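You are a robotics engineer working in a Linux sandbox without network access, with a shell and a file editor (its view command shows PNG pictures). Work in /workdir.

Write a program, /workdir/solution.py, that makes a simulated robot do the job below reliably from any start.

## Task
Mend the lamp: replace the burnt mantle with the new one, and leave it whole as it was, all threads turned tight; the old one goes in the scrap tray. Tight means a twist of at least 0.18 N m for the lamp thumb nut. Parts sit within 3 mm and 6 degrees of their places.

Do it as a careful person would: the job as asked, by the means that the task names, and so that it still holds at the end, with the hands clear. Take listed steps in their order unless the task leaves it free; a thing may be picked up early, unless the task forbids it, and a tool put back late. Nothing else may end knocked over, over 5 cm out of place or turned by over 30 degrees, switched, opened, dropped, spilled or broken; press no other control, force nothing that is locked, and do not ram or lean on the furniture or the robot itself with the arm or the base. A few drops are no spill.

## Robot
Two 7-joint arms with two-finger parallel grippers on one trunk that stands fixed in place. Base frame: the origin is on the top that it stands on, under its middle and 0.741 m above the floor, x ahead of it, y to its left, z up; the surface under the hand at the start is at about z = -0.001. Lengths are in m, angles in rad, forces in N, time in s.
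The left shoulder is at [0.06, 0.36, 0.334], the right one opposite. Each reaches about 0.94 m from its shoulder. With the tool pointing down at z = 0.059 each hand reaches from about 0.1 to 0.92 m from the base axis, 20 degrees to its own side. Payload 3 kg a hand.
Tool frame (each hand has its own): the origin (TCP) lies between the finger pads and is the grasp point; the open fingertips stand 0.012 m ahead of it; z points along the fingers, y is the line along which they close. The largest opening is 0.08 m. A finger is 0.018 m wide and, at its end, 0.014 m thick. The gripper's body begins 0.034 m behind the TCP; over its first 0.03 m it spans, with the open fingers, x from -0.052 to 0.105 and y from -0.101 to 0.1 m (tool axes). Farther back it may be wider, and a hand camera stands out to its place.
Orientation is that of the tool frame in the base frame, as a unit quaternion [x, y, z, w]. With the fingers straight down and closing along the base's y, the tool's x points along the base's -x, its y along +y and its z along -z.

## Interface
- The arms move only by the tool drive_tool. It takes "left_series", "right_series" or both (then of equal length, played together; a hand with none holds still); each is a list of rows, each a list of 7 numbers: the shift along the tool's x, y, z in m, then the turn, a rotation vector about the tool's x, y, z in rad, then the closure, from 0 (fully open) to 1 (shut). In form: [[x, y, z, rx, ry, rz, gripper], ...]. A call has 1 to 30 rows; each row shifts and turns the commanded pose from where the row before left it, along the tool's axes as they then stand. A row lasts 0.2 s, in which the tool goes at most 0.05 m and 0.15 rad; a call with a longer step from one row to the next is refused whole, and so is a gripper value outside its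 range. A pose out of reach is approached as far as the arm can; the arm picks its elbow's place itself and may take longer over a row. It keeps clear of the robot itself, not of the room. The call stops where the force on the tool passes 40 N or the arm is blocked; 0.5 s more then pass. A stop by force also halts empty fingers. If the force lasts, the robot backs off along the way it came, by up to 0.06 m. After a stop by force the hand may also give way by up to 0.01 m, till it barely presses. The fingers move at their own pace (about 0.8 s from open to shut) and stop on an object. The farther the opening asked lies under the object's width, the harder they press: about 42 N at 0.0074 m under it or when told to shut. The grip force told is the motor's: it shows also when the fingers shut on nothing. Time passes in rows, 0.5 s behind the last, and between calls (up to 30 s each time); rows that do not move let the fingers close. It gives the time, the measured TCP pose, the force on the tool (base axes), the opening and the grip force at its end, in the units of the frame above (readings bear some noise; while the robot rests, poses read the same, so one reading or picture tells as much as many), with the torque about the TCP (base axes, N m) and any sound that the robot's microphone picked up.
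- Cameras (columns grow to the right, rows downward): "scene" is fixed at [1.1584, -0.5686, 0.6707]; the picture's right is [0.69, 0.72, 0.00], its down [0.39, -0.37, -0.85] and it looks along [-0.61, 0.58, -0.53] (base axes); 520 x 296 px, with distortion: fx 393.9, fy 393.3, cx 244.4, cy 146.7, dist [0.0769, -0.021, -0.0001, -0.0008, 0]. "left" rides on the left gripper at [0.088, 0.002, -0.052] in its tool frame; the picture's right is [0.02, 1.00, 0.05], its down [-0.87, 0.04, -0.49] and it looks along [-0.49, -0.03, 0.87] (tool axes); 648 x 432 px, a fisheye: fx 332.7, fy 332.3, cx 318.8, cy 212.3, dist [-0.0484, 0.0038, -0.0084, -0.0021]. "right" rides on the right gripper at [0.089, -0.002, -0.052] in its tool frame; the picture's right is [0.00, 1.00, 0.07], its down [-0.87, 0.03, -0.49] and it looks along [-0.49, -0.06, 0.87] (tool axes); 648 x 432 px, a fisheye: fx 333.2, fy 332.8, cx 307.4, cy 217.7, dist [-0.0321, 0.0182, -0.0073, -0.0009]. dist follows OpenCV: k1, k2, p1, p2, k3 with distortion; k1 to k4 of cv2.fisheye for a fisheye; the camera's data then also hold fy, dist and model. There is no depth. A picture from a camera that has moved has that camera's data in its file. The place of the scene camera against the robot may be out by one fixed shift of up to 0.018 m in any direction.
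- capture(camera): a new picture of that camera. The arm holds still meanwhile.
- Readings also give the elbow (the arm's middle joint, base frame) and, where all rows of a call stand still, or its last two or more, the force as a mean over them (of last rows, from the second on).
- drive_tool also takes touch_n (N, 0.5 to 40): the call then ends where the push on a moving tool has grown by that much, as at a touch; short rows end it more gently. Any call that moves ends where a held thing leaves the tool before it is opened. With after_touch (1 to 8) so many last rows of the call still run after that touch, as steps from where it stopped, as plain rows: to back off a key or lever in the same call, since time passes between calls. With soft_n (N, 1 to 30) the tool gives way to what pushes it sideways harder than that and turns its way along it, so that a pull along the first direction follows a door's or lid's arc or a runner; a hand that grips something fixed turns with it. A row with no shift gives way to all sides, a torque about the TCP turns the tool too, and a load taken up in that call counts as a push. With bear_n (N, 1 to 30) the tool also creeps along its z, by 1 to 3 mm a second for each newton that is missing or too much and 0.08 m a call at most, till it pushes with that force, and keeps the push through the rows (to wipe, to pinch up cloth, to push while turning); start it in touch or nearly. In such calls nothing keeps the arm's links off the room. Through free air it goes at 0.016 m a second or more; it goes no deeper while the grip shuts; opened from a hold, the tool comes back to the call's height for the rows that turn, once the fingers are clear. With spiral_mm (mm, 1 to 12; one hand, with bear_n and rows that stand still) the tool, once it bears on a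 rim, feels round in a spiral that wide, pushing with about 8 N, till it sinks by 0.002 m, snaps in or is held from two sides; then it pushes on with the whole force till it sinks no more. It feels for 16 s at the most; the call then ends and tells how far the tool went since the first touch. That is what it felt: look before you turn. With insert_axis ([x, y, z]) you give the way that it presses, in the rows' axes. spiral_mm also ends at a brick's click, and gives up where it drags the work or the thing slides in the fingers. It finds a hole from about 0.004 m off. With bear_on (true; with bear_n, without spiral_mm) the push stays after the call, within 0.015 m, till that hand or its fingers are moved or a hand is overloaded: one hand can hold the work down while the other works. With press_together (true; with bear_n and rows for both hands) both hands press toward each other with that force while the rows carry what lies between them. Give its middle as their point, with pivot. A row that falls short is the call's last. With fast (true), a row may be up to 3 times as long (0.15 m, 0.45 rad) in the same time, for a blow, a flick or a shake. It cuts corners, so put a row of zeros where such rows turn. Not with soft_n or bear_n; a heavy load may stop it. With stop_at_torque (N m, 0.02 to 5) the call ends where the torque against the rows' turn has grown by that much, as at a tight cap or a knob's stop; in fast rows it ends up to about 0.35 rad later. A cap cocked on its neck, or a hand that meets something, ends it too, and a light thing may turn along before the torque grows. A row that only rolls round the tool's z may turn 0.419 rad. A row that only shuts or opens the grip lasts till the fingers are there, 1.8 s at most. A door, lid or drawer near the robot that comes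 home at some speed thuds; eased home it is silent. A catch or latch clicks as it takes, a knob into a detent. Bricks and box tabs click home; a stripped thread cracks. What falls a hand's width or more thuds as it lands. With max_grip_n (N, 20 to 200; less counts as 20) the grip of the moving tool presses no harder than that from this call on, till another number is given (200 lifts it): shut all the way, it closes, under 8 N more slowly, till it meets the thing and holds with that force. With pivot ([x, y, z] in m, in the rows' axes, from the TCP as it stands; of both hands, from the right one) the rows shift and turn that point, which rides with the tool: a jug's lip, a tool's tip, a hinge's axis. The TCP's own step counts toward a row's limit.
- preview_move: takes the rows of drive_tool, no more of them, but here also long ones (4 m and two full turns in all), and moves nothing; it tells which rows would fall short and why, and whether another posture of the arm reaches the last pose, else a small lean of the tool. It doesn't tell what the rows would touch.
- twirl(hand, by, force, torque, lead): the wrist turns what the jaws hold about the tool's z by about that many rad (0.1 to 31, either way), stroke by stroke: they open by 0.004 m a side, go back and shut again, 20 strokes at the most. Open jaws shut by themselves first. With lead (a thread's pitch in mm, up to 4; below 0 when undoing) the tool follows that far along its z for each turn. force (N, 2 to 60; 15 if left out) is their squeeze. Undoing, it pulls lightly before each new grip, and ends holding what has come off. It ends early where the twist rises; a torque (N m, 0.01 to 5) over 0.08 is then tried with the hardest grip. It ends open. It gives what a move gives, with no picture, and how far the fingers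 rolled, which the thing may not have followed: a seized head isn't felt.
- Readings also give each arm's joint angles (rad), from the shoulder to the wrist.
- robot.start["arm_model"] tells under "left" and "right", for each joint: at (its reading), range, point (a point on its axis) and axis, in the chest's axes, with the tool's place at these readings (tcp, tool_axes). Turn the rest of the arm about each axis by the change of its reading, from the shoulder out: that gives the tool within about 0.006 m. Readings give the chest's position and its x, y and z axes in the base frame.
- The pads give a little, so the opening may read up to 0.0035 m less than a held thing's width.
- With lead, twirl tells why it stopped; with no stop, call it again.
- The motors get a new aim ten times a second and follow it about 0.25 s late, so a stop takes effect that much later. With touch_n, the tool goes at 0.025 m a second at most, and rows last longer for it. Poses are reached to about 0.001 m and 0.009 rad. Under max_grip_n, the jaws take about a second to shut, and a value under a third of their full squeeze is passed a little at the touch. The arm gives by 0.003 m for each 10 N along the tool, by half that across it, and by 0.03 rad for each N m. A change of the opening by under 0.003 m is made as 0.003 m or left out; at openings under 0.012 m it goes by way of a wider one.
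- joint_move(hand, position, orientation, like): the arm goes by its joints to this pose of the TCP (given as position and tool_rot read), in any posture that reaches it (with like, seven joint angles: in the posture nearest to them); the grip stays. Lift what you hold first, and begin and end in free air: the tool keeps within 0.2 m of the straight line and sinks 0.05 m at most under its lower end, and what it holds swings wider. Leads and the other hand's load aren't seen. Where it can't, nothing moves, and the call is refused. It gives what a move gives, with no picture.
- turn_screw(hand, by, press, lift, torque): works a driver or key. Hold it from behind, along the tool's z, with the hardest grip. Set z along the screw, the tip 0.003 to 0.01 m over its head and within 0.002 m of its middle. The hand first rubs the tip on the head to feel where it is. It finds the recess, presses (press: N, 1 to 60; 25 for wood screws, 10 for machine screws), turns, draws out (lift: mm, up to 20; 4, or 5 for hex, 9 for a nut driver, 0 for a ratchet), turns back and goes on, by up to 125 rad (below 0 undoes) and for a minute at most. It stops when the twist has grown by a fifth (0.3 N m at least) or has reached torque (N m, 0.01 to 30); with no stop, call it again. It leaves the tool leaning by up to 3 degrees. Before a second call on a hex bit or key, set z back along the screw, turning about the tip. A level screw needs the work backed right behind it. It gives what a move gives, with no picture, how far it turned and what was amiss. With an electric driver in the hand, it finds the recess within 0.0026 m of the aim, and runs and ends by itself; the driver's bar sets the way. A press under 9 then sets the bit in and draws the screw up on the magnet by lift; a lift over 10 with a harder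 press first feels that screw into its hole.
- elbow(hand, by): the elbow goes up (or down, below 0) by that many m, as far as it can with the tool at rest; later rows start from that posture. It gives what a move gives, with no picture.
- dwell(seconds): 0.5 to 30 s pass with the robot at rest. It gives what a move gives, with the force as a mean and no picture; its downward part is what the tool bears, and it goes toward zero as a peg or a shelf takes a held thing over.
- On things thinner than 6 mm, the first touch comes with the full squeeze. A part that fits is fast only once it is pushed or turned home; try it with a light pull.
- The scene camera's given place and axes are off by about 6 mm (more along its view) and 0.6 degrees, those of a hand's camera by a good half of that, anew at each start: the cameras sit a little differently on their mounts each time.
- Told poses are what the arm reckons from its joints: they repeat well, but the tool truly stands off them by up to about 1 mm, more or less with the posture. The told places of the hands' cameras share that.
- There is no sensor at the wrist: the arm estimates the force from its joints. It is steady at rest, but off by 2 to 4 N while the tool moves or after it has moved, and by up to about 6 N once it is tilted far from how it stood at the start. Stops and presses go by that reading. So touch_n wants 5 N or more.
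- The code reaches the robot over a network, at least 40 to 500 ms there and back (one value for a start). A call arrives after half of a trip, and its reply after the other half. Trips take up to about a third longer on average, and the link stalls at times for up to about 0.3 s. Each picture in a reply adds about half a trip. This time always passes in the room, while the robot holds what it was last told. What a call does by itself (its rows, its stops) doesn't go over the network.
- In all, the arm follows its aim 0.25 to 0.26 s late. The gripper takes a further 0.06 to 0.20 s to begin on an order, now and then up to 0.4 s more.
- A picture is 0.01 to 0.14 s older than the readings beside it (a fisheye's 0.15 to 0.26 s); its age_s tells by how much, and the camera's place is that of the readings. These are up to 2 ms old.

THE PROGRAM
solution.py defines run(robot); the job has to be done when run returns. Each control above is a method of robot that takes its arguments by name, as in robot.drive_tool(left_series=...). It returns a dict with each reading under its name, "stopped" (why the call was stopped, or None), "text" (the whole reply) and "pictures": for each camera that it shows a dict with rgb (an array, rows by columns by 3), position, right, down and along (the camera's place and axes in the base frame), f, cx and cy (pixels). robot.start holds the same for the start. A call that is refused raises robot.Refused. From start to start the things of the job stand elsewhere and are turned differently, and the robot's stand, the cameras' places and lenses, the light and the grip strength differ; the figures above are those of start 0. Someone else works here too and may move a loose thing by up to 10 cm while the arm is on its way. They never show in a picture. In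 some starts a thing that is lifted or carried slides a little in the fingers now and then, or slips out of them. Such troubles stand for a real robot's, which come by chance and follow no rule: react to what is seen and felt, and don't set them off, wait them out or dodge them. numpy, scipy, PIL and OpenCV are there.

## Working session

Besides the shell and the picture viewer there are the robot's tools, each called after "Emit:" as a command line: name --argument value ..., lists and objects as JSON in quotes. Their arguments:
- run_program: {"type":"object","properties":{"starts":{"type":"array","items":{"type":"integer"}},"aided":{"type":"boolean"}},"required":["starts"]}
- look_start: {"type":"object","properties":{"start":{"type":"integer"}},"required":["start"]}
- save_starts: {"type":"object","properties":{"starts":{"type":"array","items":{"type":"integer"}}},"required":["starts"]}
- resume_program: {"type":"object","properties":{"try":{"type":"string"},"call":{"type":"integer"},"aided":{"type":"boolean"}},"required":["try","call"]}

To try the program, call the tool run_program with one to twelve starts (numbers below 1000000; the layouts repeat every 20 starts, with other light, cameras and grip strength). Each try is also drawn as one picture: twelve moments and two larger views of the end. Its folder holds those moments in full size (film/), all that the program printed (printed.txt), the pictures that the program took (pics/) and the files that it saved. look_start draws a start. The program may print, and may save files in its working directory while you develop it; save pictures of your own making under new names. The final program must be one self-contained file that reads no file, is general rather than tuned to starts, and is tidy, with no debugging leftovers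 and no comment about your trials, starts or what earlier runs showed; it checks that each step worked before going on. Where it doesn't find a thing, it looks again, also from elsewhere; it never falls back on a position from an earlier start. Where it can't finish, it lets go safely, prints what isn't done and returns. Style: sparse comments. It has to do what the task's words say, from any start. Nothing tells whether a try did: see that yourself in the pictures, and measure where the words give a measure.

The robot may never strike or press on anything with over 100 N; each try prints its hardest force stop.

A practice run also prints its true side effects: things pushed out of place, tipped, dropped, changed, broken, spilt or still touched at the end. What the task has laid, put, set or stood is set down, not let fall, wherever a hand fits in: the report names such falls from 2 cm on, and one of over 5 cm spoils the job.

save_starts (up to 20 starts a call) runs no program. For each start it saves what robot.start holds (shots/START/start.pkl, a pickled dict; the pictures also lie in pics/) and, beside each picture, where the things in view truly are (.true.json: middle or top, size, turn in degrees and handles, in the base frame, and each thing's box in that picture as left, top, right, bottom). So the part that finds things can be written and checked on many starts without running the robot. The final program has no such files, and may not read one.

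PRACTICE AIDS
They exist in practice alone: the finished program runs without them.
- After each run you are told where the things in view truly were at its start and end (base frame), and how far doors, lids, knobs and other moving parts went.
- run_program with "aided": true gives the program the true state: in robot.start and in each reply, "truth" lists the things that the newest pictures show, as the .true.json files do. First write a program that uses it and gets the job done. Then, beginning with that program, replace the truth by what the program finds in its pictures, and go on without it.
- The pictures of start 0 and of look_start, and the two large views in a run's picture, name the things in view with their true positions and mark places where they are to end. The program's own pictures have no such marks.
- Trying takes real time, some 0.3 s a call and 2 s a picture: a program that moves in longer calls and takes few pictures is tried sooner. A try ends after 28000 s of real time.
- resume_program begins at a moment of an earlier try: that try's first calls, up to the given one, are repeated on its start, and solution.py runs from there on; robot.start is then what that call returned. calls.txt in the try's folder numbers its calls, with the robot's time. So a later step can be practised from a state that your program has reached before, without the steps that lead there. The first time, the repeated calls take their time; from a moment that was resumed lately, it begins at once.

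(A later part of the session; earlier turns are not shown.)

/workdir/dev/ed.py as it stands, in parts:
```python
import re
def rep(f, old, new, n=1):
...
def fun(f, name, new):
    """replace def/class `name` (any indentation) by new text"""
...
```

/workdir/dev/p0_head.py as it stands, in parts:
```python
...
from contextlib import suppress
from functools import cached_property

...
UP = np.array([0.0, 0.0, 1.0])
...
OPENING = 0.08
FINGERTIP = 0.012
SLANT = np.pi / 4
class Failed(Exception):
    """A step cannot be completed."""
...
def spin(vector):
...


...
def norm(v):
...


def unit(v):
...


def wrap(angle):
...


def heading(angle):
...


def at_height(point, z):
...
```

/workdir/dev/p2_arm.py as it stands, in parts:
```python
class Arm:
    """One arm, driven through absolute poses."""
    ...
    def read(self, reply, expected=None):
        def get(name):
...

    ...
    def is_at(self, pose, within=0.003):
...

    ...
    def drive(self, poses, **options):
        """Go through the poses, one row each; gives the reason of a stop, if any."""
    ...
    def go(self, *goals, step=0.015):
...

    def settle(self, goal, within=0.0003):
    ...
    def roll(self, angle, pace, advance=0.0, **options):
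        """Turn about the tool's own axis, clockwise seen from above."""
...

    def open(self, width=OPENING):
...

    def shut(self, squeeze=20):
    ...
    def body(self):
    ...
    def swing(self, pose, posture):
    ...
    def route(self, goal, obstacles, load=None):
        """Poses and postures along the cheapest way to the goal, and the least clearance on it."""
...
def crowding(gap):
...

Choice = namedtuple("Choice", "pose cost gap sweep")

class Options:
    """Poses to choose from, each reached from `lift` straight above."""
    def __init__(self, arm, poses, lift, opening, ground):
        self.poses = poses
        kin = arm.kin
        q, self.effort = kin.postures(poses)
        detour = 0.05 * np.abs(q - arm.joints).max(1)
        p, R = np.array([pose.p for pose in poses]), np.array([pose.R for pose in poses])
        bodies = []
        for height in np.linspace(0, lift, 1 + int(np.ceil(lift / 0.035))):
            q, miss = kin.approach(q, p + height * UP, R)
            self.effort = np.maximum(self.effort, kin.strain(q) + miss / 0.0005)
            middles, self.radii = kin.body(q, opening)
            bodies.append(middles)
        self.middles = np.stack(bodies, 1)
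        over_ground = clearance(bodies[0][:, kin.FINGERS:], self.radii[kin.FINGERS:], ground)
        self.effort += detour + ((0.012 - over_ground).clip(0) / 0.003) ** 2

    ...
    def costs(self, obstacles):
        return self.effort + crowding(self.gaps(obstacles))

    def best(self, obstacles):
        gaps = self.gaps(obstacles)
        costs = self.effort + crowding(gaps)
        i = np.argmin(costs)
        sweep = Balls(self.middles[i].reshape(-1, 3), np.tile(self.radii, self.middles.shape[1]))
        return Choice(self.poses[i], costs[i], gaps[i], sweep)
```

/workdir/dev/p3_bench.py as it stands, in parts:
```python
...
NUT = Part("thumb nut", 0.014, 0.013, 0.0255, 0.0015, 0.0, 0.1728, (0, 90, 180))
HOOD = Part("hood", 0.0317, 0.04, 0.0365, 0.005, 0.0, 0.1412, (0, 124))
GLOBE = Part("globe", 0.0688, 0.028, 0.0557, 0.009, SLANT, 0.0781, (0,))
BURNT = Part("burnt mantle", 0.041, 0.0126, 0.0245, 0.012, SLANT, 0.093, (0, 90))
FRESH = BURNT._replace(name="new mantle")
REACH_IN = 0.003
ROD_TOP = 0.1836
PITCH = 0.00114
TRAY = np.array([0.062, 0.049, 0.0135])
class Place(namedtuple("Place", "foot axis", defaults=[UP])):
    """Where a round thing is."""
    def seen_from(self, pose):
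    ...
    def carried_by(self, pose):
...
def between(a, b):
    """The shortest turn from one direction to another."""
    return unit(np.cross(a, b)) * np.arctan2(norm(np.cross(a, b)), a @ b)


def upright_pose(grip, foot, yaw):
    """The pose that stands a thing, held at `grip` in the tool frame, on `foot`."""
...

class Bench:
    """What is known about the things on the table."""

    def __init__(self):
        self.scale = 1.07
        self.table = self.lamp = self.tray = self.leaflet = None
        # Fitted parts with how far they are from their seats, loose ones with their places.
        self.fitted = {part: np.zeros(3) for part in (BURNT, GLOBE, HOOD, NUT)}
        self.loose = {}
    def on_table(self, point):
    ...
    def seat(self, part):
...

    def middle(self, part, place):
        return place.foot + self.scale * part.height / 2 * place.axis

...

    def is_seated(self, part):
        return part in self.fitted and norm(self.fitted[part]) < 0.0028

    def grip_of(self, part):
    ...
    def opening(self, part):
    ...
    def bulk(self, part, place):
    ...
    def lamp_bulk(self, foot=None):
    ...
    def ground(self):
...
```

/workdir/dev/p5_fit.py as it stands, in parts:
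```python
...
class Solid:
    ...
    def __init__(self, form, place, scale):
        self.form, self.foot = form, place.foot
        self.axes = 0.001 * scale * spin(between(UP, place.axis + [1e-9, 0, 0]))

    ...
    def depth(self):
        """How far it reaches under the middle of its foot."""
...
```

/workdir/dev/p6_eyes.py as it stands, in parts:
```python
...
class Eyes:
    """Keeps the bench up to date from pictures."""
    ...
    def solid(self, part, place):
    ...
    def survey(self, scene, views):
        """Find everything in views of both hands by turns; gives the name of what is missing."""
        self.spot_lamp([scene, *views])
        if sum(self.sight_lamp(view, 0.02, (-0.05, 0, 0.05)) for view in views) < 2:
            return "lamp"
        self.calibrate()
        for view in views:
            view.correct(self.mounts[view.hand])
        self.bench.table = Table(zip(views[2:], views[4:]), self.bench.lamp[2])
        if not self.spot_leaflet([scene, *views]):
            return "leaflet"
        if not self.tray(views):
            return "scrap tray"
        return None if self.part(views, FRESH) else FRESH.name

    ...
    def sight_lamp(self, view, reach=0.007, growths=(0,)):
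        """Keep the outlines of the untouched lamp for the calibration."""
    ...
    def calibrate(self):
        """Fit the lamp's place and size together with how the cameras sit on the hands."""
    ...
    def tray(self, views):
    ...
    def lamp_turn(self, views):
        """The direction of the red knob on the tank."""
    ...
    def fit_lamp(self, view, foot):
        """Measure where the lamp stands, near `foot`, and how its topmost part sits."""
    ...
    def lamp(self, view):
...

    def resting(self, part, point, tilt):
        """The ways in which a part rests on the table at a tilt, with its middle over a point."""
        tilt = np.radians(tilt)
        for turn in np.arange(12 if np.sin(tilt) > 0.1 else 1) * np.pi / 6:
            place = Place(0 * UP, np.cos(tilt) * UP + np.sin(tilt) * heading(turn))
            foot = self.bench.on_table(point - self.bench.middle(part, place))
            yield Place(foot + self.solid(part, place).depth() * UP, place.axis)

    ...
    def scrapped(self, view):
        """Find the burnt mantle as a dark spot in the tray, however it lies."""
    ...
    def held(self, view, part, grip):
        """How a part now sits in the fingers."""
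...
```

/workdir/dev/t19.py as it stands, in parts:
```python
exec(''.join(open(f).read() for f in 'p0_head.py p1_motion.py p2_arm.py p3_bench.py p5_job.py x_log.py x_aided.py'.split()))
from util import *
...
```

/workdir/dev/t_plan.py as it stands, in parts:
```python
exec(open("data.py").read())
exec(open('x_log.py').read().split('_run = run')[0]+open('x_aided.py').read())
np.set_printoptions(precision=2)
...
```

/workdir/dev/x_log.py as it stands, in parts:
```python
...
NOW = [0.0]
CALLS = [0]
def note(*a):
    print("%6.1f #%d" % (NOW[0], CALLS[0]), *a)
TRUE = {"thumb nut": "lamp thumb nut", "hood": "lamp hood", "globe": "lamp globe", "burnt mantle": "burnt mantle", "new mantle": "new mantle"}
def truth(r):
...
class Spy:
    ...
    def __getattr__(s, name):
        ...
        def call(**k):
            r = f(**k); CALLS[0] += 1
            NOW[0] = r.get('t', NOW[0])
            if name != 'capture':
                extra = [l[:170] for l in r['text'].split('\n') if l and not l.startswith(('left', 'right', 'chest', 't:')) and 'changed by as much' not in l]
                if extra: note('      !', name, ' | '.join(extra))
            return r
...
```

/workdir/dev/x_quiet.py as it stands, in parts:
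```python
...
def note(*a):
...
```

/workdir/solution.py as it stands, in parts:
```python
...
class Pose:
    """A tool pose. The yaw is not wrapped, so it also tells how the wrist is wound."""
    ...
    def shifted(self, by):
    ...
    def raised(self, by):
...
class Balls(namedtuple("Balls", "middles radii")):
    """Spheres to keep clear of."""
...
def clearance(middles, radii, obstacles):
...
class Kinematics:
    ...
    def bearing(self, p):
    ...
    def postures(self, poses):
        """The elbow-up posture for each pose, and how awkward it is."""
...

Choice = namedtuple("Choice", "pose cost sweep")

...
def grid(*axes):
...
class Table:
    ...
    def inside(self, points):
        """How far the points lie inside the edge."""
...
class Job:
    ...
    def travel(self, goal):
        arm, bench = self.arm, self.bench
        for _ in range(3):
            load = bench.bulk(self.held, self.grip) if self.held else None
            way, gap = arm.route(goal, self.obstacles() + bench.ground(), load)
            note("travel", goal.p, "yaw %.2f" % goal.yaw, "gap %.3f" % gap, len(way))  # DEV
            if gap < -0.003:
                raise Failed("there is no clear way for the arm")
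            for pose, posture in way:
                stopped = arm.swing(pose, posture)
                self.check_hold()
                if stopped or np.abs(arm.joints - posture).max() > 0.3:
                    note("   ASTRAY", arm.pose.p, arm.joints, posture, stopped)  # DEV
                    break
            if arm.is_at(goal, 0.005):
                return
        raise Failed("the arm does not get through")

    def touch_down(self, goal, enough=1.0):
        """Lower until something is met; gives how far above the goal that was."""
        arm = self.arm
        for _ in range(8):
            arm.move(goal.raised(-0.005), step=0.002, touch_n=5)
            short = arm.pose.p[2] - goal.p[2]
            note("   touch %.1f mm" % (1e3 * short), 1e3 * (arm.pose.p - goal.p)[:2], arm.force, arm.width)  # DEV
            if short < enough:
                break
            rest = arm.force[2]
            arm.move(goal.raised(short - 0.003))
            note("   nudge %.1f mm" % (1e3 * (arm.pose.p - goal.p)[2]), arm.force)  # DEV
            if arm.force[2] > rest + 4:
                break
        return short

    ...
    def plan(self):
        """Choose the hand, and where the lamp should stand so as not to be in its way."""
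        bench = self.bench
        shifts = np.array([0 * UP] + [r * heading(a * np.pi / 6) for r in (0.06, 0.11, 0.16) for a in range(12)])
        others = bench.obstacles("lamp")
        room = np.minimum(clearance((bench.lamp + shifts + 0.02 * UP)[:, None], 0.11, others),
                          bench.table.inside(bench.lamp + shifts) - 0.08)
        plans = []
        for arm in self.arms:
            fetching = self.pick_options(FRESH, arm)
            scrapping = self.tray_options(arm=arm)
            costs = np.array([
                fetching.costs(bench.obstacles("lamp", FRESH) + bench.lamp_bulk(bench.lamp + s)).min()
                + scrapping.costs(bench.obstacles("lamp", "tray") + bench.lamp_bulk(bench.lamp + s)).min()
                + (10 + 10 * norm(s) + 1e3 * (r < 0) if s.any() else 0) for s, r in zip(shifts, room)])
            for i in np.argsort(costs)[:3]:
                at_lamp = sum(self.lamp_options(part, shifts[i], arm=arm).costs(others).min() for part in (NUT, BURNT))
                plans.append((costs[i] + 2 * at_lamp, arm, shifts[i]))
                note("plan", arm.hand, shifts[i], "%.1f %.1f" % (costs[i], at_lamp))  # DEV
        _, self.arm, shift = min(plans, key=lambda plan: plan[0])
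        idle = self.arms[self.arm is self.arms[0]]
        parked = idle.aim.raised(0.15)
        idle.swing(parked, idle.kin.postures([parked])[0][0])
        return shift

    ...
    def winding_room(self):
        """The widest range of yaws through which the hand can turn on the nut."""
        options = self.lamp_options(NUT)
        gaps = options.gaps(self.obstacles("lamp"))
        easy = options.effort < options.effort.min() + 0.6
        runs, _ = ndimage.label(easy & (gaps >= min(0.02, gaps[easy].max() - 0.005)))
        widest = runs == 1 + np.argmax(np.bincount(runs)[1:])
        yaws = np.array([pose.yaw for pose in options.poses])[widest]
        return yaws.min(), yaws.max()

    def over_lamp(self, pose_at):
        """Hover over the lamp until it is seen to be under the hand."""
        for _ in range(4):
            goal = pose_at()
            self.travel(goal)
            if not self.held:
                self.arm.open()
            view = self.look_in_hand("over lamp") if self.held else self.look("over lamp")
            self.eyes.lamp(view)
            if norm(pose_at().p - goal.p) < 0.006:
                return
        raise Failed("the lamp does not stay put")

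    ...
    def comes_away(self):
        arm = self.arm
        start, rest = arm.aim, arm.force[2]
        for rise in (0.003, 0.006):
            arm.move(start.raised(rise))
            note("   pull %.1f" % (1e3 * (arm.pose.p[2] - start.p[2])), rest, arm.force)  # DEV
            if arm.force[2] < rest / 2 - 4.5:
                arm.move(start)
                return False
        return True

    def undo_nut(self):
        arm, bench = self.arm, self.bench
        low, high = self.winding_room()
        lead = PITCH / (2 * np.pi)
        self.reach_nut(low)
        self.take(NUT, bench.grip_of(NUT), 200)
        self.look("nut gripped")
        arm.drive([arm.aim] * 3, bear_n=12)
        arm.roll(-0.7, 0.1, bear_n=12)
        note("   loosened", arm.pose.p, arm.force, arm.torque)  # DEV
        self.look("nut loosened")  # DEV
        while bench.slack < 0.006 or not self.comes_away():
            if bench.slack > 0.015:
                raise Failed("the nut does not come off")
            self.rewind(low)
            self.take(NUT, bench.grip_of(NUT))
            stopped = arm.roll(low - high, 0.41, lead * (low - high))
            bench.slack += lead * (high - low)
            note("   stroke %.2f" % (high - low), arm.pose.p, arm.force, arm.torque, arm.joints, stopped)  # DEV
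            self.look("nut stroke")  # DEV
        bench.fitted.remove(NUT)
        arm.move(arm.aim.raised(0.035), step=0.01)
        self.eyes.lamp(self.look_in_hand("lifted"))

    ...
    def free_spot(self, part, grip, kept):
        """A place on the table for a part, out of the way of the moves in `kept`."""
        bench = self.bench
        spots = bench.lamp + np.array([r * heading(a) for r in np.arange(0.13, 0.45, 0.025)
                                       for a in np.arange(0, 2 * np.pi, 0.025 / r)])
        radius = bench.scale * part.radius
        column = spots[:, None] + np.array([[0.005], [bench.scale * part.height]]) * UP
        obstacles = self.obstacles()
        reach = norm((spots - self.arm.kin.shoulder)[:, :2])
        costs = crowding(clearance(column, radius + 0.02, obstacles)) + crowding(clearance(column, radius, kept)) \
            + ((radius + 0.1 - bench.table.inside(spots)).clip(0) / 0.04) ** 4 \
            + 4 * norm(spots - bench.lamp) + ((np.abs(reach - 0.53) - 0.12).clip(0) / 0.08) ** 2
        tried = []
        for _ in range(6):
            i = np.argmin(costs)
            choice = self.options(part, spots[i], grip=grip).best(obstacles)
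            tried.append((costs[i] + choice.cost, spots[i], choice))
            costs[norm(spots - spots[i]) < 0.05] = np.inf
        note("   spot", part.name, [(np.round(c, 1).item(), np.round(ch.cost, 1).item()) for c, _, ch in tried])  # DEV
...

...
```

```bash
cd /workdir/dev && cp p7_job.py old_job.txt && cat > /tmp/e.py <<'E'
from ed import *
rep('p2_arm.py','        detour = 0.05','        self.detour = 0.05')
rep('p2_arm.py','self.effort += detour + ((0.012','self.effort += ((0.012')
rep('p2_arm.py','        return self.effort + crowding(self.gaps(obstacles))','        return self.effort + self.detour + crowding(self.gaps(obstacles))')
fun('p2_arm.py','best','''
    def best(self, obstacles):
        costs = self.costs(obstacles)
        i = np.argmin(costs)
        sweep = Balls(self.middles[i].reshape(-1, 3), np.tile(self.radii, self.middles.shape[1]))
        return Choice(self.poses[i], costs[i], sweep)

    def choose(self, obstacles):
        choice = self.best(obstacles)
        if clearance(*choice.sweep, obstacles) < -0.008:
            raise Failed("there is no room for the hand")
        return choice.pose
''')
rep('p2_arm.py','"pose cost gap sweep"','"pose cost sweep"')
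rep('p3_bench.py','PITCH = 0.00114','LEAD = 0.00114 / (2 * np.pi)')
rep('p3_bench.py','''class Bench:''','''def awkwardness(part, grip):
    """How far a grip is from the lean that the part is fitted with."""
    return abs(between(grip.axis, -UP)[1] - part.lean)


class Bench:''')
rep('p3_bench.py','''    return unit(np.cross(a, b)) * np.arctan2(norm(np.cross(a, b)), a @ b)''','''    axis = np.cross(a, b) + [0, 1e-7, 0]
    return unit(axis) * np.arctan2(norm(axis), a @ b)''')
rep('p5_fit.py','place.axis + [1e-9, 0, 0]','place.axis')
rep('p6_eyes.py','''    def resting(self''','''    def on_lamp(self, view, part):
        """Find a part on the rod, at whatever height."""
        bench = self.bench
        for height in np.arange(0, bench.scale * (ROD_TOP - part.seat) + 0.01, 0.02):
            bench.fitted[part] = height * UP
            found = self.fit_lamp(view, bench.lamp)
            if found and found.scores[-1] > 0.3:
                return True
        del bench.fitted[part]
        return False

    def resting(self''')
E
PYTHONPATH=. python3 /tmp/e.py
cat > p7_job.py <<'E'


# ---------------------------------------------------------------- the job

class Job:
    HOVER = 0.05
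    STATIONS = [(0.52, 0.26), (0.4, 0.36), (0.62, 0.34), (0.36, 0.24)]
    SPIRAL = [0 * UP] + [0.0008 * ring * heading(2 * np.pi * i / (6 * ring))
                         for ring in (1, 2, 3) for i in range(6 * ring)]

    def __init__(self, robot):
        self.arms = [Arm(robot, "left"), Arm(robot, "right")]
        self.arm = self.arms[0]
        self.bench = Bench()
        self.eyes = Eyes(robot, self.bench)
        self.held = self.grip = self.view = None
        self.home = self.facing = None

    # -- choosing poses

    def obstacles(self, *but):
        return self.bench.obstacles(*but) + [arm.body() for arm in self.arms if arm is not self.arm]

    def options(self, part, poses, lift=HOVER):
        return Options(self.arm, poses, lift, self.bench.opening(part), self.bench.ground())

    def standing_options(self, part, foot, lift=HOVER):
        grip = self.bench.grip_of(part)
        return self.options(part, [upright_pose(grip, foot, yaw) for yaw in self.arm.yaws(foot)], lift)

    def lamp_options(self, part, shift=0.0):
        foot = self.bench.seat(part) + shift
        return self.standing_options(part, foot, self.bench.rod_top() + 0.03 - foot[2])

    def pick_options(self, part):
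        bench, place = self.bench, self.bench.loose[part]
        point = place.foot + bench.scale * (part.height - part.depth) * place.axis
        yaws, poses = self.arm.yaws(point), []
        if abs(place.axis[2]) < 0.9:
            along = np.arctan2(place.axis[1], place.axis[0])
            yaws = along + np.pi * np.unique(np.round((yaws - along) / np.pi))
        for yaw, lean in grid(yaws, np.arange(-2, 6) * SLANT / 4):
            pose = Pose(point, yaw, lean)
            pose = pose.shifted(-REACH_IN * pose.R[:, 2])
            tips = pose.p[2] - FINGERTIP @ np.abs(pose.R[2])
            poses.append(pose.raised(max(0, bench.lamp[2] + 0.002 - tips)))
        options = self.options(part, poses)
        options.effort += [15 * awkwardness(part, place.seen_from(pose)) for pose in poses]
        return options

    def tray_options(self):
        middle = self.bench.on_table(self.bench.tray.middle) + 0.035 * UP
        nearer = -heading(self.arm.kin.bearing(middle))
        ways = grid((0, 0.02), self.arm.yaws(middle, 0.25), (0, 0.3, 0.55, 0.8, 1.1), (-0.6, -0.3, 0, 0.3, 0.6))
        options = self.options(BURNT, [Pose(middle + d * nearer, yaw, [aside, SLANT - tip, 0])
                                       for d, yaw, tip, aside in ways])
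        options.effort += 50 * ways[:, 0] + 4 * norm(ways[:, 2:])
        return options

    def winding_room(self):
        """The widest range of yaws through which the hand can turn on the nut."""
        options = self.lamp_options(NUT)
        gaps = options.gaps(self.obstacles("lamp"))
        easy = options.effort < options.effort.min() + 0.5
        runs, _ = ndimage.label(easy & (gaps >= min(0.02, gaps[easy].max() - 0.005)))
        widest = runs == 1 + np.argmax(np.bincount(runs)[1:])
        yaws = np.array([pose.yaw for pose in options.poses])[widest]
        return yaws.min(), yaws.max()

    def free_spot(self, part, kept):
        """A place on the table for a part, out of the way of the moves in `kept`."""
        bench = self.bench
        feet = bench.lamp + np.array([r * heading(a) for r in np.arange(0.13, 0.45, 0.025)
                                      for a in np.arange(0, 2 * np.pi, 0.025 / r)])
        radius = bench.scale * part.radius
        column = feet[:, None] + np.array([[0.005], [bench.scale * part.height]]) * UP
        obstacles = self.obstacles()
        reach = norm((feet - self.arm.kin.shoulder)[:, :2])
        costs = crowding(clearance(column, radius + 0.02, obstacles)) + crowding(clearance(column, radius, kept)) \
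            + ((radius + 0.1 - bench.table.inside(feet)).clip(0) / 0.04) ** 4 \
            + 4 * norm(feet - bench.lamp) + ((np.abs(reach - 0.53) - 0.12).clip(0) / 0.08) ** 2
        tried = []
        for _ in range(6):
            i = np.argmin(costs)
            choice = self.standing_options(part, feet[i]).best(obstacles)
            tried.append((costs[i] + choice.cost, feet[i], choice.sweep))
            costs[norm(feet - feet[i]) < 0.05] = np.inf
        return min(tried, key=lambda spot: spot[0])[1:]

    def ways_to_keep(self):
        bench = self.bench
        kept = [self.lamp_options(BURNT).best(self.obstacles("lamp")).sweep]
        kept += [self.pick_options(part).best(self.obstacles(part)).sweep for part in {FRESH, GLOBE} & {*bench.loose}]
        if BURNT in bench.fitted:
            kept.append(self.tray_options().best(self.obstacles("tray")).sweep)
        if GLOBE in bench.fitted:
            foot, way = self.free_spot(GLOBE, kept)
            kept += [way, bench.bulk(GLOBE, Place(foot))]
        return kept

    def plan(self):
        """Choose the hand, and how to shift the lamp if it stands in that hand's way."""
        bench = self.bench
        shifts = np.array([0 * UP] + [r * heading(a * np.pi / 6) for r in (0.06, 0.11, 0.16) for a in range(12)])
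        others = bench.obstacles("lamp")
        room = np.minimum(clearance((bench.lamp + shifts + 0.02 * UP)[:, None], 0.11, others),
                          bench.table.inside(bench.lamp + shifts) - 0.08)
        plans = []
        for arm in self.arms:
            self.arm = arm
            fetching, scrapping = self.pick_options(FRESH), self.tray_options()
            costs = np.array([
                fetching.costs(bench.obstacles("lamp", FRESH) + bench.lamp_bulk(bench.lamp + s)).min()
                + scrapping.costs(bench.obstacles("lamp", "tray") + bench.lamp_bulk(bench.lamp + s)).min()
                + (10 + 10 * norm(s) + 1e3 * (r < 0) if s.any() else 0) for s, r in zip(shifts, room)])
            for i in np.argsort(costs)[:3]:
                at_lamp = sum(self.lamp_options(part, shifts[i]).costs(others).min() for part in (NUT, BURNT))
                plans.append((costs[i] + 2 * at_lamp, arm, shifts[i]))
                note("plan", arm.hand, shifts[i], "%.1f %.1f" % (costs[i], at_lamp))  # DEV
        _, self.arm, shift = min(plans, key=lambda plan: plan[0])
        return shift

    # -- moving about and looking

    def travel(self, goal):
        arm, bench = self.arm, self.bench
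        for _ in range(5):
            if arm.is_at(goal, 0.008):
                return
            load = bench.bulk(self.held, self.grip) if self.held else None
            way, gap = arm.route(goal, self.obstacles() + bench.ground(), load)
            note("travel", goal.p, "yaw %.2f" % goal.yaw, goal.lean, "gap %.3f" % gap, len(way))  # DEV
            if gap < -0.003:
                raise Failed("there is no clear way for the arm")
            for pose, posture in way:
                if arm.swing(pose, posture) or np.abs(arm.joints - posture).max() > 0.3:
                    note("   ASTRAY", arm.pose.p, arm.joints, posture)  # DEV
                    break
        raise Failed("the arm does not get through")

    def look(self):
        self.view = self.eyes.capture(self.arm)
        if self.held:
            self.grip = self.eyes.held(self.view, self.held, self.grip)
        return self.view

    def search(self, name, around, seen):
        """Look from here, then from above and from all sides, until `seen(view)`."""
        if seen(self.look()):
            return
        for back in (0.03, 0.16):
            poses = [Pose(at_height(around, 0.33) - back * heading(yaw), yaw) for yaw in self.arm.yaws(around, 0.9)]
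            costs = self.options(GLOBE, poses, 0).costs(self.obstacles())
            for i in np.argsort(costs)[:(costs < 10).sum()]:
                note("SEARCH", name)  # DEV
                with suppress(Failed):
                    self.travel(poses[i])
                if seen(self.look()):
                    return
        raise Failed(f"the {name} is nowhere to be seen")

    def find(self, part):
        self.search(part.name, self.bench.loose[part].foot,
                    lambda view: part is BURNT and self.eyes.scrapped(view) or self.eyes.part([view], part))

    def over_lamp(self, pose_at):
        """Hover over the lamp until it is seen to be under the hand; gives the hand's yaw."""
        for _ in range(4):
            goal, before = pose_at(), self.bench.lamp
            self.travel(goal)
            self.search("lamp", before, self.eyes.lamp)
            moved = self.bench.lamp - before
            if norm(moved) > 0.02:
                self.home = self.home + moved
            if norm(moved) < 0.008 and self.arm.is_at(goal, 0.008):
                return goal.yaw
        raise Failed("the lamp does not stay put")

    def survey(self):
        scene, views = self.eyes.capture(), [self.eyes.capture(arm) for arm in self.arms]
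        for i, (x, y) in enumerate(self.STATIONS):
            for arm in self.arms:
                side = np.sign(arm.kin.shoulder[1])
                arm.go(Pose(at_height(arm.aim.p, 0.47), arm.aim.yaw),
                       Pose([x, y * side, 0.47], -side * np.pi / 2), step=0.04)
            views += [self.eyes.capture(arm) for arm in self.arms]
            if i:
                missing = self.eyes.survey(scene, views)
                if not missing:
                    return
        raise Failed(f"the {missing} is nowhere to be seen")

    def study_lamp(self):
        """Look at the lamp closely from all sides; tells whether it stood still."""
        bench, views = self.bench, []
        yaws = sorted(np.linspace(*self.winding_room(), 5), reverse=self.arm.aim.yaw > np.mean(self.winding_room()))
        poses = [self.at_seat(NUT, yaw).raised(h) for yaw, h in zip(yaws, (0.12, 0.025, 0.1, 0.025, 0.06))]
        poses.append(self.standing_options(GLOBE, bench.seat(NUT), 0).choose(self.obstacles("lamp")))
        for pose in poses:
            self.travel(pose)
            views.append(self.look())
            if not self.eyes.sight_lamp(views[-1]):
                return False
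            self.eyes.calibrate()
        self.home, self.facing = bench.lamp, self.eyes.lamp_turn(views)
        return True

    def prepare(self):
        for _ in range(3):
            self.survey()
            shift = self.plan()
            idle = self.arms[self.arm is self.arms[0]]
            parked = Pose([0.4, idle.kin.shoulder[1], 0.62], idle.aim.yaw)
            idle.swing(parked, idle.kin.postures([parked])[0][0])
            if self.study_lamp():
                break
        else:
            raise Failed("the lamp does not stay put")
        if shift.any():
            self.stand_lamp(shift)

    # -- picking and placing

    def at_seat(self, part, yaw):
        return upright_pose(self.bench.grip_of(part), self.bench.seat(part), yaw)

    def above_rod(self, pose):
        return pose.raised(max(0.025, self.bench.rod_top() + 0.03 - pose.p[2]))

    def hold(self, part, grip):
        arm, bench = self.arm, self.bench
        arm.shut()
        note("   hold", part.name, arm.width, arm.force)  # DEV
        self.held, self.grip, arm.held_width = part, grip, arm.width
        bench.loose.pop(part, None)
        bench.fitted.pop(part, None)
        if abs(arm.width - bench.scale * part.width) > 0.005:
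            raise Lost

    def take_off(self, part):
        arm, bench = self.arm, self.bench
        arm.open(bench.opening(part))
        if part is NUT:
            self.undo_nut()
        else:
            yaw = self.over_lamp(lambda: self.above_rod(self.lamp_options(part).choose(self.obstacles("lamp"))))
            goal = self.at_seat(part, yaw)
            arm.go(self.above_rod(goal), goal)
            arm.settle(goal)
        self.hold(part, bench.grip_of(part))
        arm.go(arm.aim.raised(bench.rod_top() + 0.03 - self.grip.carried_by(arm.aim).foot[2]), step=0.008)
        self.eyes.lamp(self.look())

    def pick_up(self, part):
        arm, bench = self.arm, self.bench
        arm.open(bench.opening(part))
        for _ in range(6):
            expected = bench.loose[part]
            goal = self.pick_options(part).choose(self.obstacles(part))
            self.travel(goal.raised(self.HOVER))
            self.find(part)
            place = bench.loose[part]
            if norm(place.foot - expected.foot) < 0.01 and place.axis @ expected.axis > 0.99 \
                    and arm.is_at(goal.raised(self.HOVER), 0.008):
                break
        else:
            raise Failed(f"the {part.name} does not stay put")
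        goal = goal.shifted(place.foot - expected.foot)
        arm.go(goal.raised(0.04), goal)
        arm.settle(goal)
        grip = place.seen_from(goal)
        self.hold(part, Place(grip.foot * [1, 0, 1], unit(grip.axis * [1, 0, 1])))
        arm.go(goal.raised(self.HOVER))
        self.look()

    def touch_down(self, goal, enough):
        """Lower until something is met; a touch more than `enough` above the goal is tried with a push."""
        arm = self.arm
        for _ in range(8):
            arm.move(goal.raised(-0.005), step=0.002, touch_n=5)
            short, rest = arm.pose.p[2] - goal.p[2], arm.force[2]
            note("   touch %.1f mm" % (1e3 * short), 1e3 * (arm.pose.p - goal.p)[:2], arm.force, arm.width)  # DEV
            if short < enough:
                return
            arm.move(goal.raised(short - 0.003))
            note("   nudge %.1f mm" % (1e3 * (arm.pose.p - goal.p)[2]), arm.force)  # DEV
            if arm.force[2] > rest + 4:
                arm.move(goal.raised(short))
                return

    def lowered(self, pose):
        """The pose brought down until the held part is on the table."""
        place = self.grip.carried_by(pose)
        return pose.raised(self.bench.lamp[2] + self.eyes.solid(self.held, place).depth() - place.foot[2])

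    def set_down(self, pose):
        goal = self.lowered(pose)
        self.arm.go(goal.raised(0.014))
        self.touch_down(goal, 0.0035)

    def set_aside(self):
        """Stand the held part on the table, as nearly upright as the grip allows."""
        part, poses, tilts = self.held, [], []
        foot, _ = self.free_spot(part, self.ways_to_keep())
        upright = between(self.grip.axis, -UP)
        for yaw, tilt in grid(self.arm.yaws(foot), np.arange(0, norm(upright) + 0.01, 0.1)):
            pose = Pose(foot, yaw, upright - tilt * unit(upright))
            poses.append(self.lowered(pose.shifted(foot - self.grip.carried_by(pose).foot)))
            tilts.append(tilt)
        options = self.options(part, poses)
        options.effort += 25 * np.array(tilts)
        goal = options.choose(self.obstacles())
        self.travel(goal.raised(self.HOVER))
        self.look()
        self.set_down(Pose(goal.p, goal.yaw, goal.lean + between(self.grip.axis, -UP) - upright))

    def scrap(self):
        for _ in range(4):
            before = self.bench.tray.middle
            goal = self.tray_options().choose(self.obstacles("tray"))
            self.travel(goal.raised(self.HOVER))
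            self.search("scrap tray", before, lambda view: self.eyes.tray([view]))
            if norm(self.bench.tray.middle - before) < 0.012 and self.arm.is_at(goal.raised(self.HOVER), 0.008):
                return self.set_down(goal)
        raise Failed("the scrap tray does not stay put")

    def slide_on(self, choose_yaw, height, enough):
        """Lower the held part over the rod to a height, feeling round where it does not go on."""
        arm, bench = self.arm, self.bench

        def over(z, yaw):
            return upright_pose(self.grip, at_height(bench.lamp, z), yaw)

        yaw = self.over_lamp(lambda: over(bench.rod_top() + 0.02, choose_yaw()))
        stuck, tries = bench.rod_top(), 0
        for _ in range(50):
            offset = spin(yaw * UP) @ self.SPIRAL[tries % len(self.SPIRAL)]
            arm.go(over(stuck + 0.003, yaw).shifted(offset), step=0.01)
            arm.settle(over(stuck + 0.003, yaw).shifted(offset))
            self.touch_down(over(height, yaw).shifted(offset), enough)
            before = over(height, yaw)
            self.eyes.lamp(self.look())
            stuck = self.grip.carried_by(arm.pose).foot[2]
            note("   short %.1f" % (1e3 * (stuck - height)), tries)  # DEV
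            if stuck < height + enough:
                return
            tries = 0 if norm(over(height, yaw).p - before.p) > 0.002 else tries + 1
            arm.go(arm.aim.raised(0.003))
        raise Failed(f"the {self.held.name} does not go on")

    def put_on(self):
        part = self.held
        self.slide_on(lambda: self.lamp_options(part).choose(self.obstacles("lamp")).yaw,
                      self.bench.seat(part)[2], 0.003)

    def let_go(self):
        arm, bench = self.arm, self.bench
        arm.open(bench.opening(self.held or NUT))
        self.held = self.grip = None
        at_lamp = norm((arm.aim.p - bench.lamp)[:2]) < 0.04
        arm.go(self.above_rod(arm.aim) if at_lamp else arm.aim.raised(self.HOVER), step=0.02)
        return at_lamp

    def transfer(self, part, deliver, done):
        """Fetch and deliver a part until it is seen to be where it belongs."""
        bench = self.bench
        for _ in range(8):
            with suppress(Lost):
                if part in bench.fitted:
                    self.take_off(part)
                else:
                    self.pick_up(part)
                if awkwardness(part, self.grip) < 0.3:
                    deliver()
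                else:
                    self.set_aside()
            below = bench.on_table(bench.middle(part, self.grip.carried_by(self.arm.pose)))
            if not (self.let_go() and self.eyes.on_lamp(self.look(), part)):
                bench.loose[part] = Place(below)
                self.find(part)
            if done(part):
                return
            note("AGAIN", part.name)  # DEV
        raise Failed(f"the {part.name} does not get to its place")

    # -- the nut

    def over_nut(self, share):
        """Hover over the nut with the wrist wound through a share of its room."""
        arm = self.arm

        def hover():
            return self.above_rod(self.at_seat(NUT, np.interp(share, (0, 1), self.winding_room())))

        if arm.is_at(Pose(hover().p, arm.aim.yaw), 0.015):
            arm.roll(arm.aim.yaw - hover().yaw, 0.41)
        return self.over_lamp(hover)

    def reach_nut(self, share):
        """Bring the open fingers round the nut; gives the angle that the wrist has room for."""
        self.arm.open(self.bench.opening(NUT))
        goal = self.at_seat(NUT, self.over_nut(share))
        self.arm.go(goal.raised(0.015), goal)
        self.arm.settle(goal)
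        return np.ptp(self.winding_room())

    def spin_nut(self, angle):
        self.arm.shut()
        self.arm.roll(angle, 0.41, LEAD * angle)
        note("   stroke %.2f" % angle, self.arm.width, self.arm.force, self.arm.torque)  # DEV
        self.bench.fitted[NUT] = self.bench.fitted[NUT] - LEAD * angle * UP

    def twist_nut(self, angle, limit):
        """A short, firm turn that also bears the lamp down; gives the twist felt at its end."""
        arm = self.arm
        arm.shut(200)
        arm.drive([arm.aim] * 3, bear_n=12)
        stopped = arm.roll(angle, 0.1, bear_n=12, stop_at_torque=limit)
        loaded = arm.torque[2]
        note("   twisted", 1e3 * (arm.pose.p - self.at_seat(NUT, 0).p), arm.width, arm.force, arm.torque)  # DEV
        # The torque reading has an offset that stays the same while the arm rests.
        arm.open(self.bench.opening(NUT))
        twist = limit if "torque" in (stopped or "") else (loaded - arm.torque[2]) * np.sign(angle)
        note("   twist %.2f: %.2f" % (angle, twist))  # DEV
        self.let_go()
        return twist

    def comes_away(self):
        arm = self.arm
        start, rest = arm.aim, arm.force[2]
        for rise in (0.003, 0.006, 0.008):
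            arm.move(start.raised(rise))
            note("   pull %.1f" % (1e3 * (arm.pose.p[2] - start.p[2])), rest, arm.force)  # DEV
            if arm.force[2] < rest / 2 - 4.5:
                arm.move(start)
                return False
        return True

    def undo_nut(self):
        bench = self.bench
        stiff = bench.slack() < 0.004
        for _ in range(40):
            room = self.reach_nut(0)
            if stiff:
                stiff = self.twist_nut(-0.7, 1.0) > 0.13
                continue
            self.spin_nut(-room)
            if bench.slack() > 0.006 and self.comes_away():
                return
            self.let_go()
        raise Failed("the nut does not come off")

    def start_nut(self):
        arm, bench = self.arm, self.bench
        self.slide_on(lambda: self.winding_room()[1], bench.rod_top() - 0.0027, 0.0014)
        foot, yaw = self.grip.carried_by(arm.aim).foot, arm.aim.yaw
        arm.drive([upright_pose(self.grip, foot - LEAD * angle * UP, yaw - angle)
                   for angle in np.arange(0, min(4.1, yaw - self.winding_room()[0]), 0.138)])

    def tighten_nut(self):
        """Run the nut down lightly to just over the hood, then turn it until it twice feels tight."""
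        bench, free, felt = self.bench, np.inf, 0
        for _ in range(60):
            room = self.reach_nut(1)
            seen = (bench.slack() - 0.0003) / LEAD
            free = seen if bench.slack() > 0.003 else min(free, seen)
            if free > 1:
                self.spin_nut(min(free, room))
                self.let_go()
                free -= room
            else:
                felt = felt + 1 if self.twist_nut(0.35 if felt else 0.9, 0.45) > 0.2 else 0
            if felt == 2:
                return
        raise Failed("the nut does not get tight")

    # -- the whole lamp

    def carry_lamp(self, shift, turn):
        arm = self.arm
        room = self.reach_nut(0.5)
        arm.shut(200)
        arm.held_width, start = arm.width, arm.aim
        goal = Pose(start.p + shift, start.yaw + np.clip(turn, -room / 2, room / 2))
        with suppress(Lost):
            arm.move(start.raised(0.01), goal.raised(0.01), step=0.008, turn=0.07)
            note("carried", shift, turn, arm.force, arm.width)  # DEV
            arm.move(Pose(at_height(arm.aim.p, start.p[2]), arm.aim.yaw), step=0.002)
        self.bench.lamp = self.bench.on_table(arm.pose.p)
        self.let_go()

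    def stand_lamp(self, shift=0.0):
        """See that the lamp stands at a shift from its own place, facing as it did."""
        for _ in range(5):
            views = []
            for share in (0.9, 0.1, 0.5):
                self.over_nut(share)
                views.append(self.view)
            off, turn = self.home + shift - self.bench.lamp, wrap(self.facing - self.eyes.lamp_turn(views))
            note("lamp off", off, turn)  # DEV
            if norm(off) < 0.015 and abs(turn) < 0.3:
                return
            self.carry_lamp(off, turn)
        raise Failed("the lamp does not get to its place")

    def finish(self):
        self.stand_lamp()
        if not self.bench.is_seated(NUT):
            raise Failed("the nut is tight before it is down on the hood")

    def steps(self):
        bench, move = self.bench, self.transfer
        return [("finding the things", self.prepare)] \
            + [(f"taking off the {part.name}", partial(move, part, self.set_aside, bench.is_aside))
               for part in (NUT, HOOD, GLOBE)] \
            + [("scrapping the burnt mantle", partial(move, BURNT, self.scrap, bench.is_scrapped))] \
            + [(f"fitting the {part.name}", partial(move, part, self.put_on, bench.is_seated))
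               for part in (FRESH, GLOBE, HOOD)] \
            + [("fitting the thumb nut", partial(move, NUT, self.start_nut, bench.is_on_rod)),
               ("tightening the thumb nut", self.tighten_nut), ("checking the lamp", self.finish)]

    def withdraw(self):
        """Put down whatever is held and lift the hand clear."""
        arm = self.arm
        if self.held:
            with suppress(Failed, Lost):
                arm.go(arm.aim.raised(0.12), step=0.008)
                self.set_aside()
            with suppress(Lost):
                self.touch_down(self.lowered(arm.aim), 0.0035)
        arm.open(arm.width + 0.02)
        arm.move(arm.aim.raised(np.clip(0.4 - arm.aim.p[2], 0, 0.15)), step=0.02)


def run(robot):
    job = Job(robot)
    steps = job.steps()
    try:
        while steps:
            note("STEP", steps[0][0])  # DEV
            steps[0][1]()
            steps.pop(0)
    except (Failed, robot.Refused) as why:
        print(f"Stopped: {why}. Not done: {', '.join(name for name, _ in steps)}.")
    finally:
        job.withdraw()
E
cat > /tmp/e.py <<'E'
from ed import *
rep('p0_head.py','import cached_property','import cached_property, partial')
rep('p0_head.py','FINGERTIP = 0.012','FINGERTIP = np.array([0.009, 0.0, 0.012])')
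rep('p3_bench.py','''    def middle(self''','''    def rod_top(self):
        return self.lamp[2] + self.scale * ROD_TOP

    def slack(self):
        return self.fitted[NUT][2]

    def middle(self''')
rep('p3_bench.py','''    def is_seated(self''','''    def is_on_rod(self, part):
        return part in self.fitted

    def is_seated(self''')
E
PYTHONPATH=. python3 /tmp/e.py
cat > x_rec.py <<'E'

LOG = []
_capture = Eyes.capture
def capture(self, arm=None):
    import traceback
    v = _capture(self, arm); j = JOB[0]; b = self.bench
    tag = '/'.join(f.name for f in traceback.extract_stack() if hasattr(Job, f.name) and f.name not in ('look', 'search', 'transfer'))
    LOG.append(dict(n=CALLS[0], tag=tag, hand=arm.hand if arm else 'scene', t=NOW[0], T=LASTT[0], held=j.held and j.held.name, grip=j.grip and tuple(j.grip), state=state_of(j),
                    **(dict(p=arm.pose.p, R=arm.pose.R, yaw=arm.pose.yaw, width=arm.width, q=arm.joints) if arm else {})))
    pickle.dump(LOG, open('log.pkl', 'wb'))
    if b.table and not TAB: TAB.append(1); np.save('table.npy', np.float16(b.table.depth))
    return v
Eyes.capture = capture
JOB = []; TAB = []
def state_of(j):
    b = j.bench
    return copy.deepcopy(dict(scale=b.scale, lamp=b.lamp, tray=b.tray and tuple(b.tray), leaflet=b.leaflet and [tuple(x) for x in b.leaflet], fitted={p.name: o for p, o in b.fitted.items()},
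                loose={p.name: tuple(o) for p, o in b.loose.items()}, mounts=j.eyes.mounts, home=j.home, facing=j.facing, hand=j.arm.hand, held=j.held and j.held.name, grip=j.grip and tuple(j.grip)))
_init = Job.__init__
def init(self, robot):
    _init(self, robot); JOB.append(self); pickle.dump(robot.start, open('start.pkl', 'wb'))
Job.__init__ = init
E
python3 - <<'E'
s=open('x_log.py').read()
s=s.replace("CALLS = [0]\n","CALLS = [0]\nLASTT = [{}]\n").replace("            NOW[0] = r.get('t', NOW[0])\n","            NOW[0] = r.get('t', NOW[0]); LASTT[0] = truth(r)\n")
open('x_log.py','w').write(s)
E
cat > build.sh <<'E'
#!/bin/sh
cd /workdir/dev && cat p[0-9]_*.py x_log.py x_rec.py "$@" x_quiet.py > ../solution.py && python3 -c "exec(open('/workdir/solution.py').read())"
E
chmod +x build.sh; ./build.sh; python3 -m pyflakes ../solution.py 2>&1 | head
```

```text
python3.13: No module named pyflakes
```

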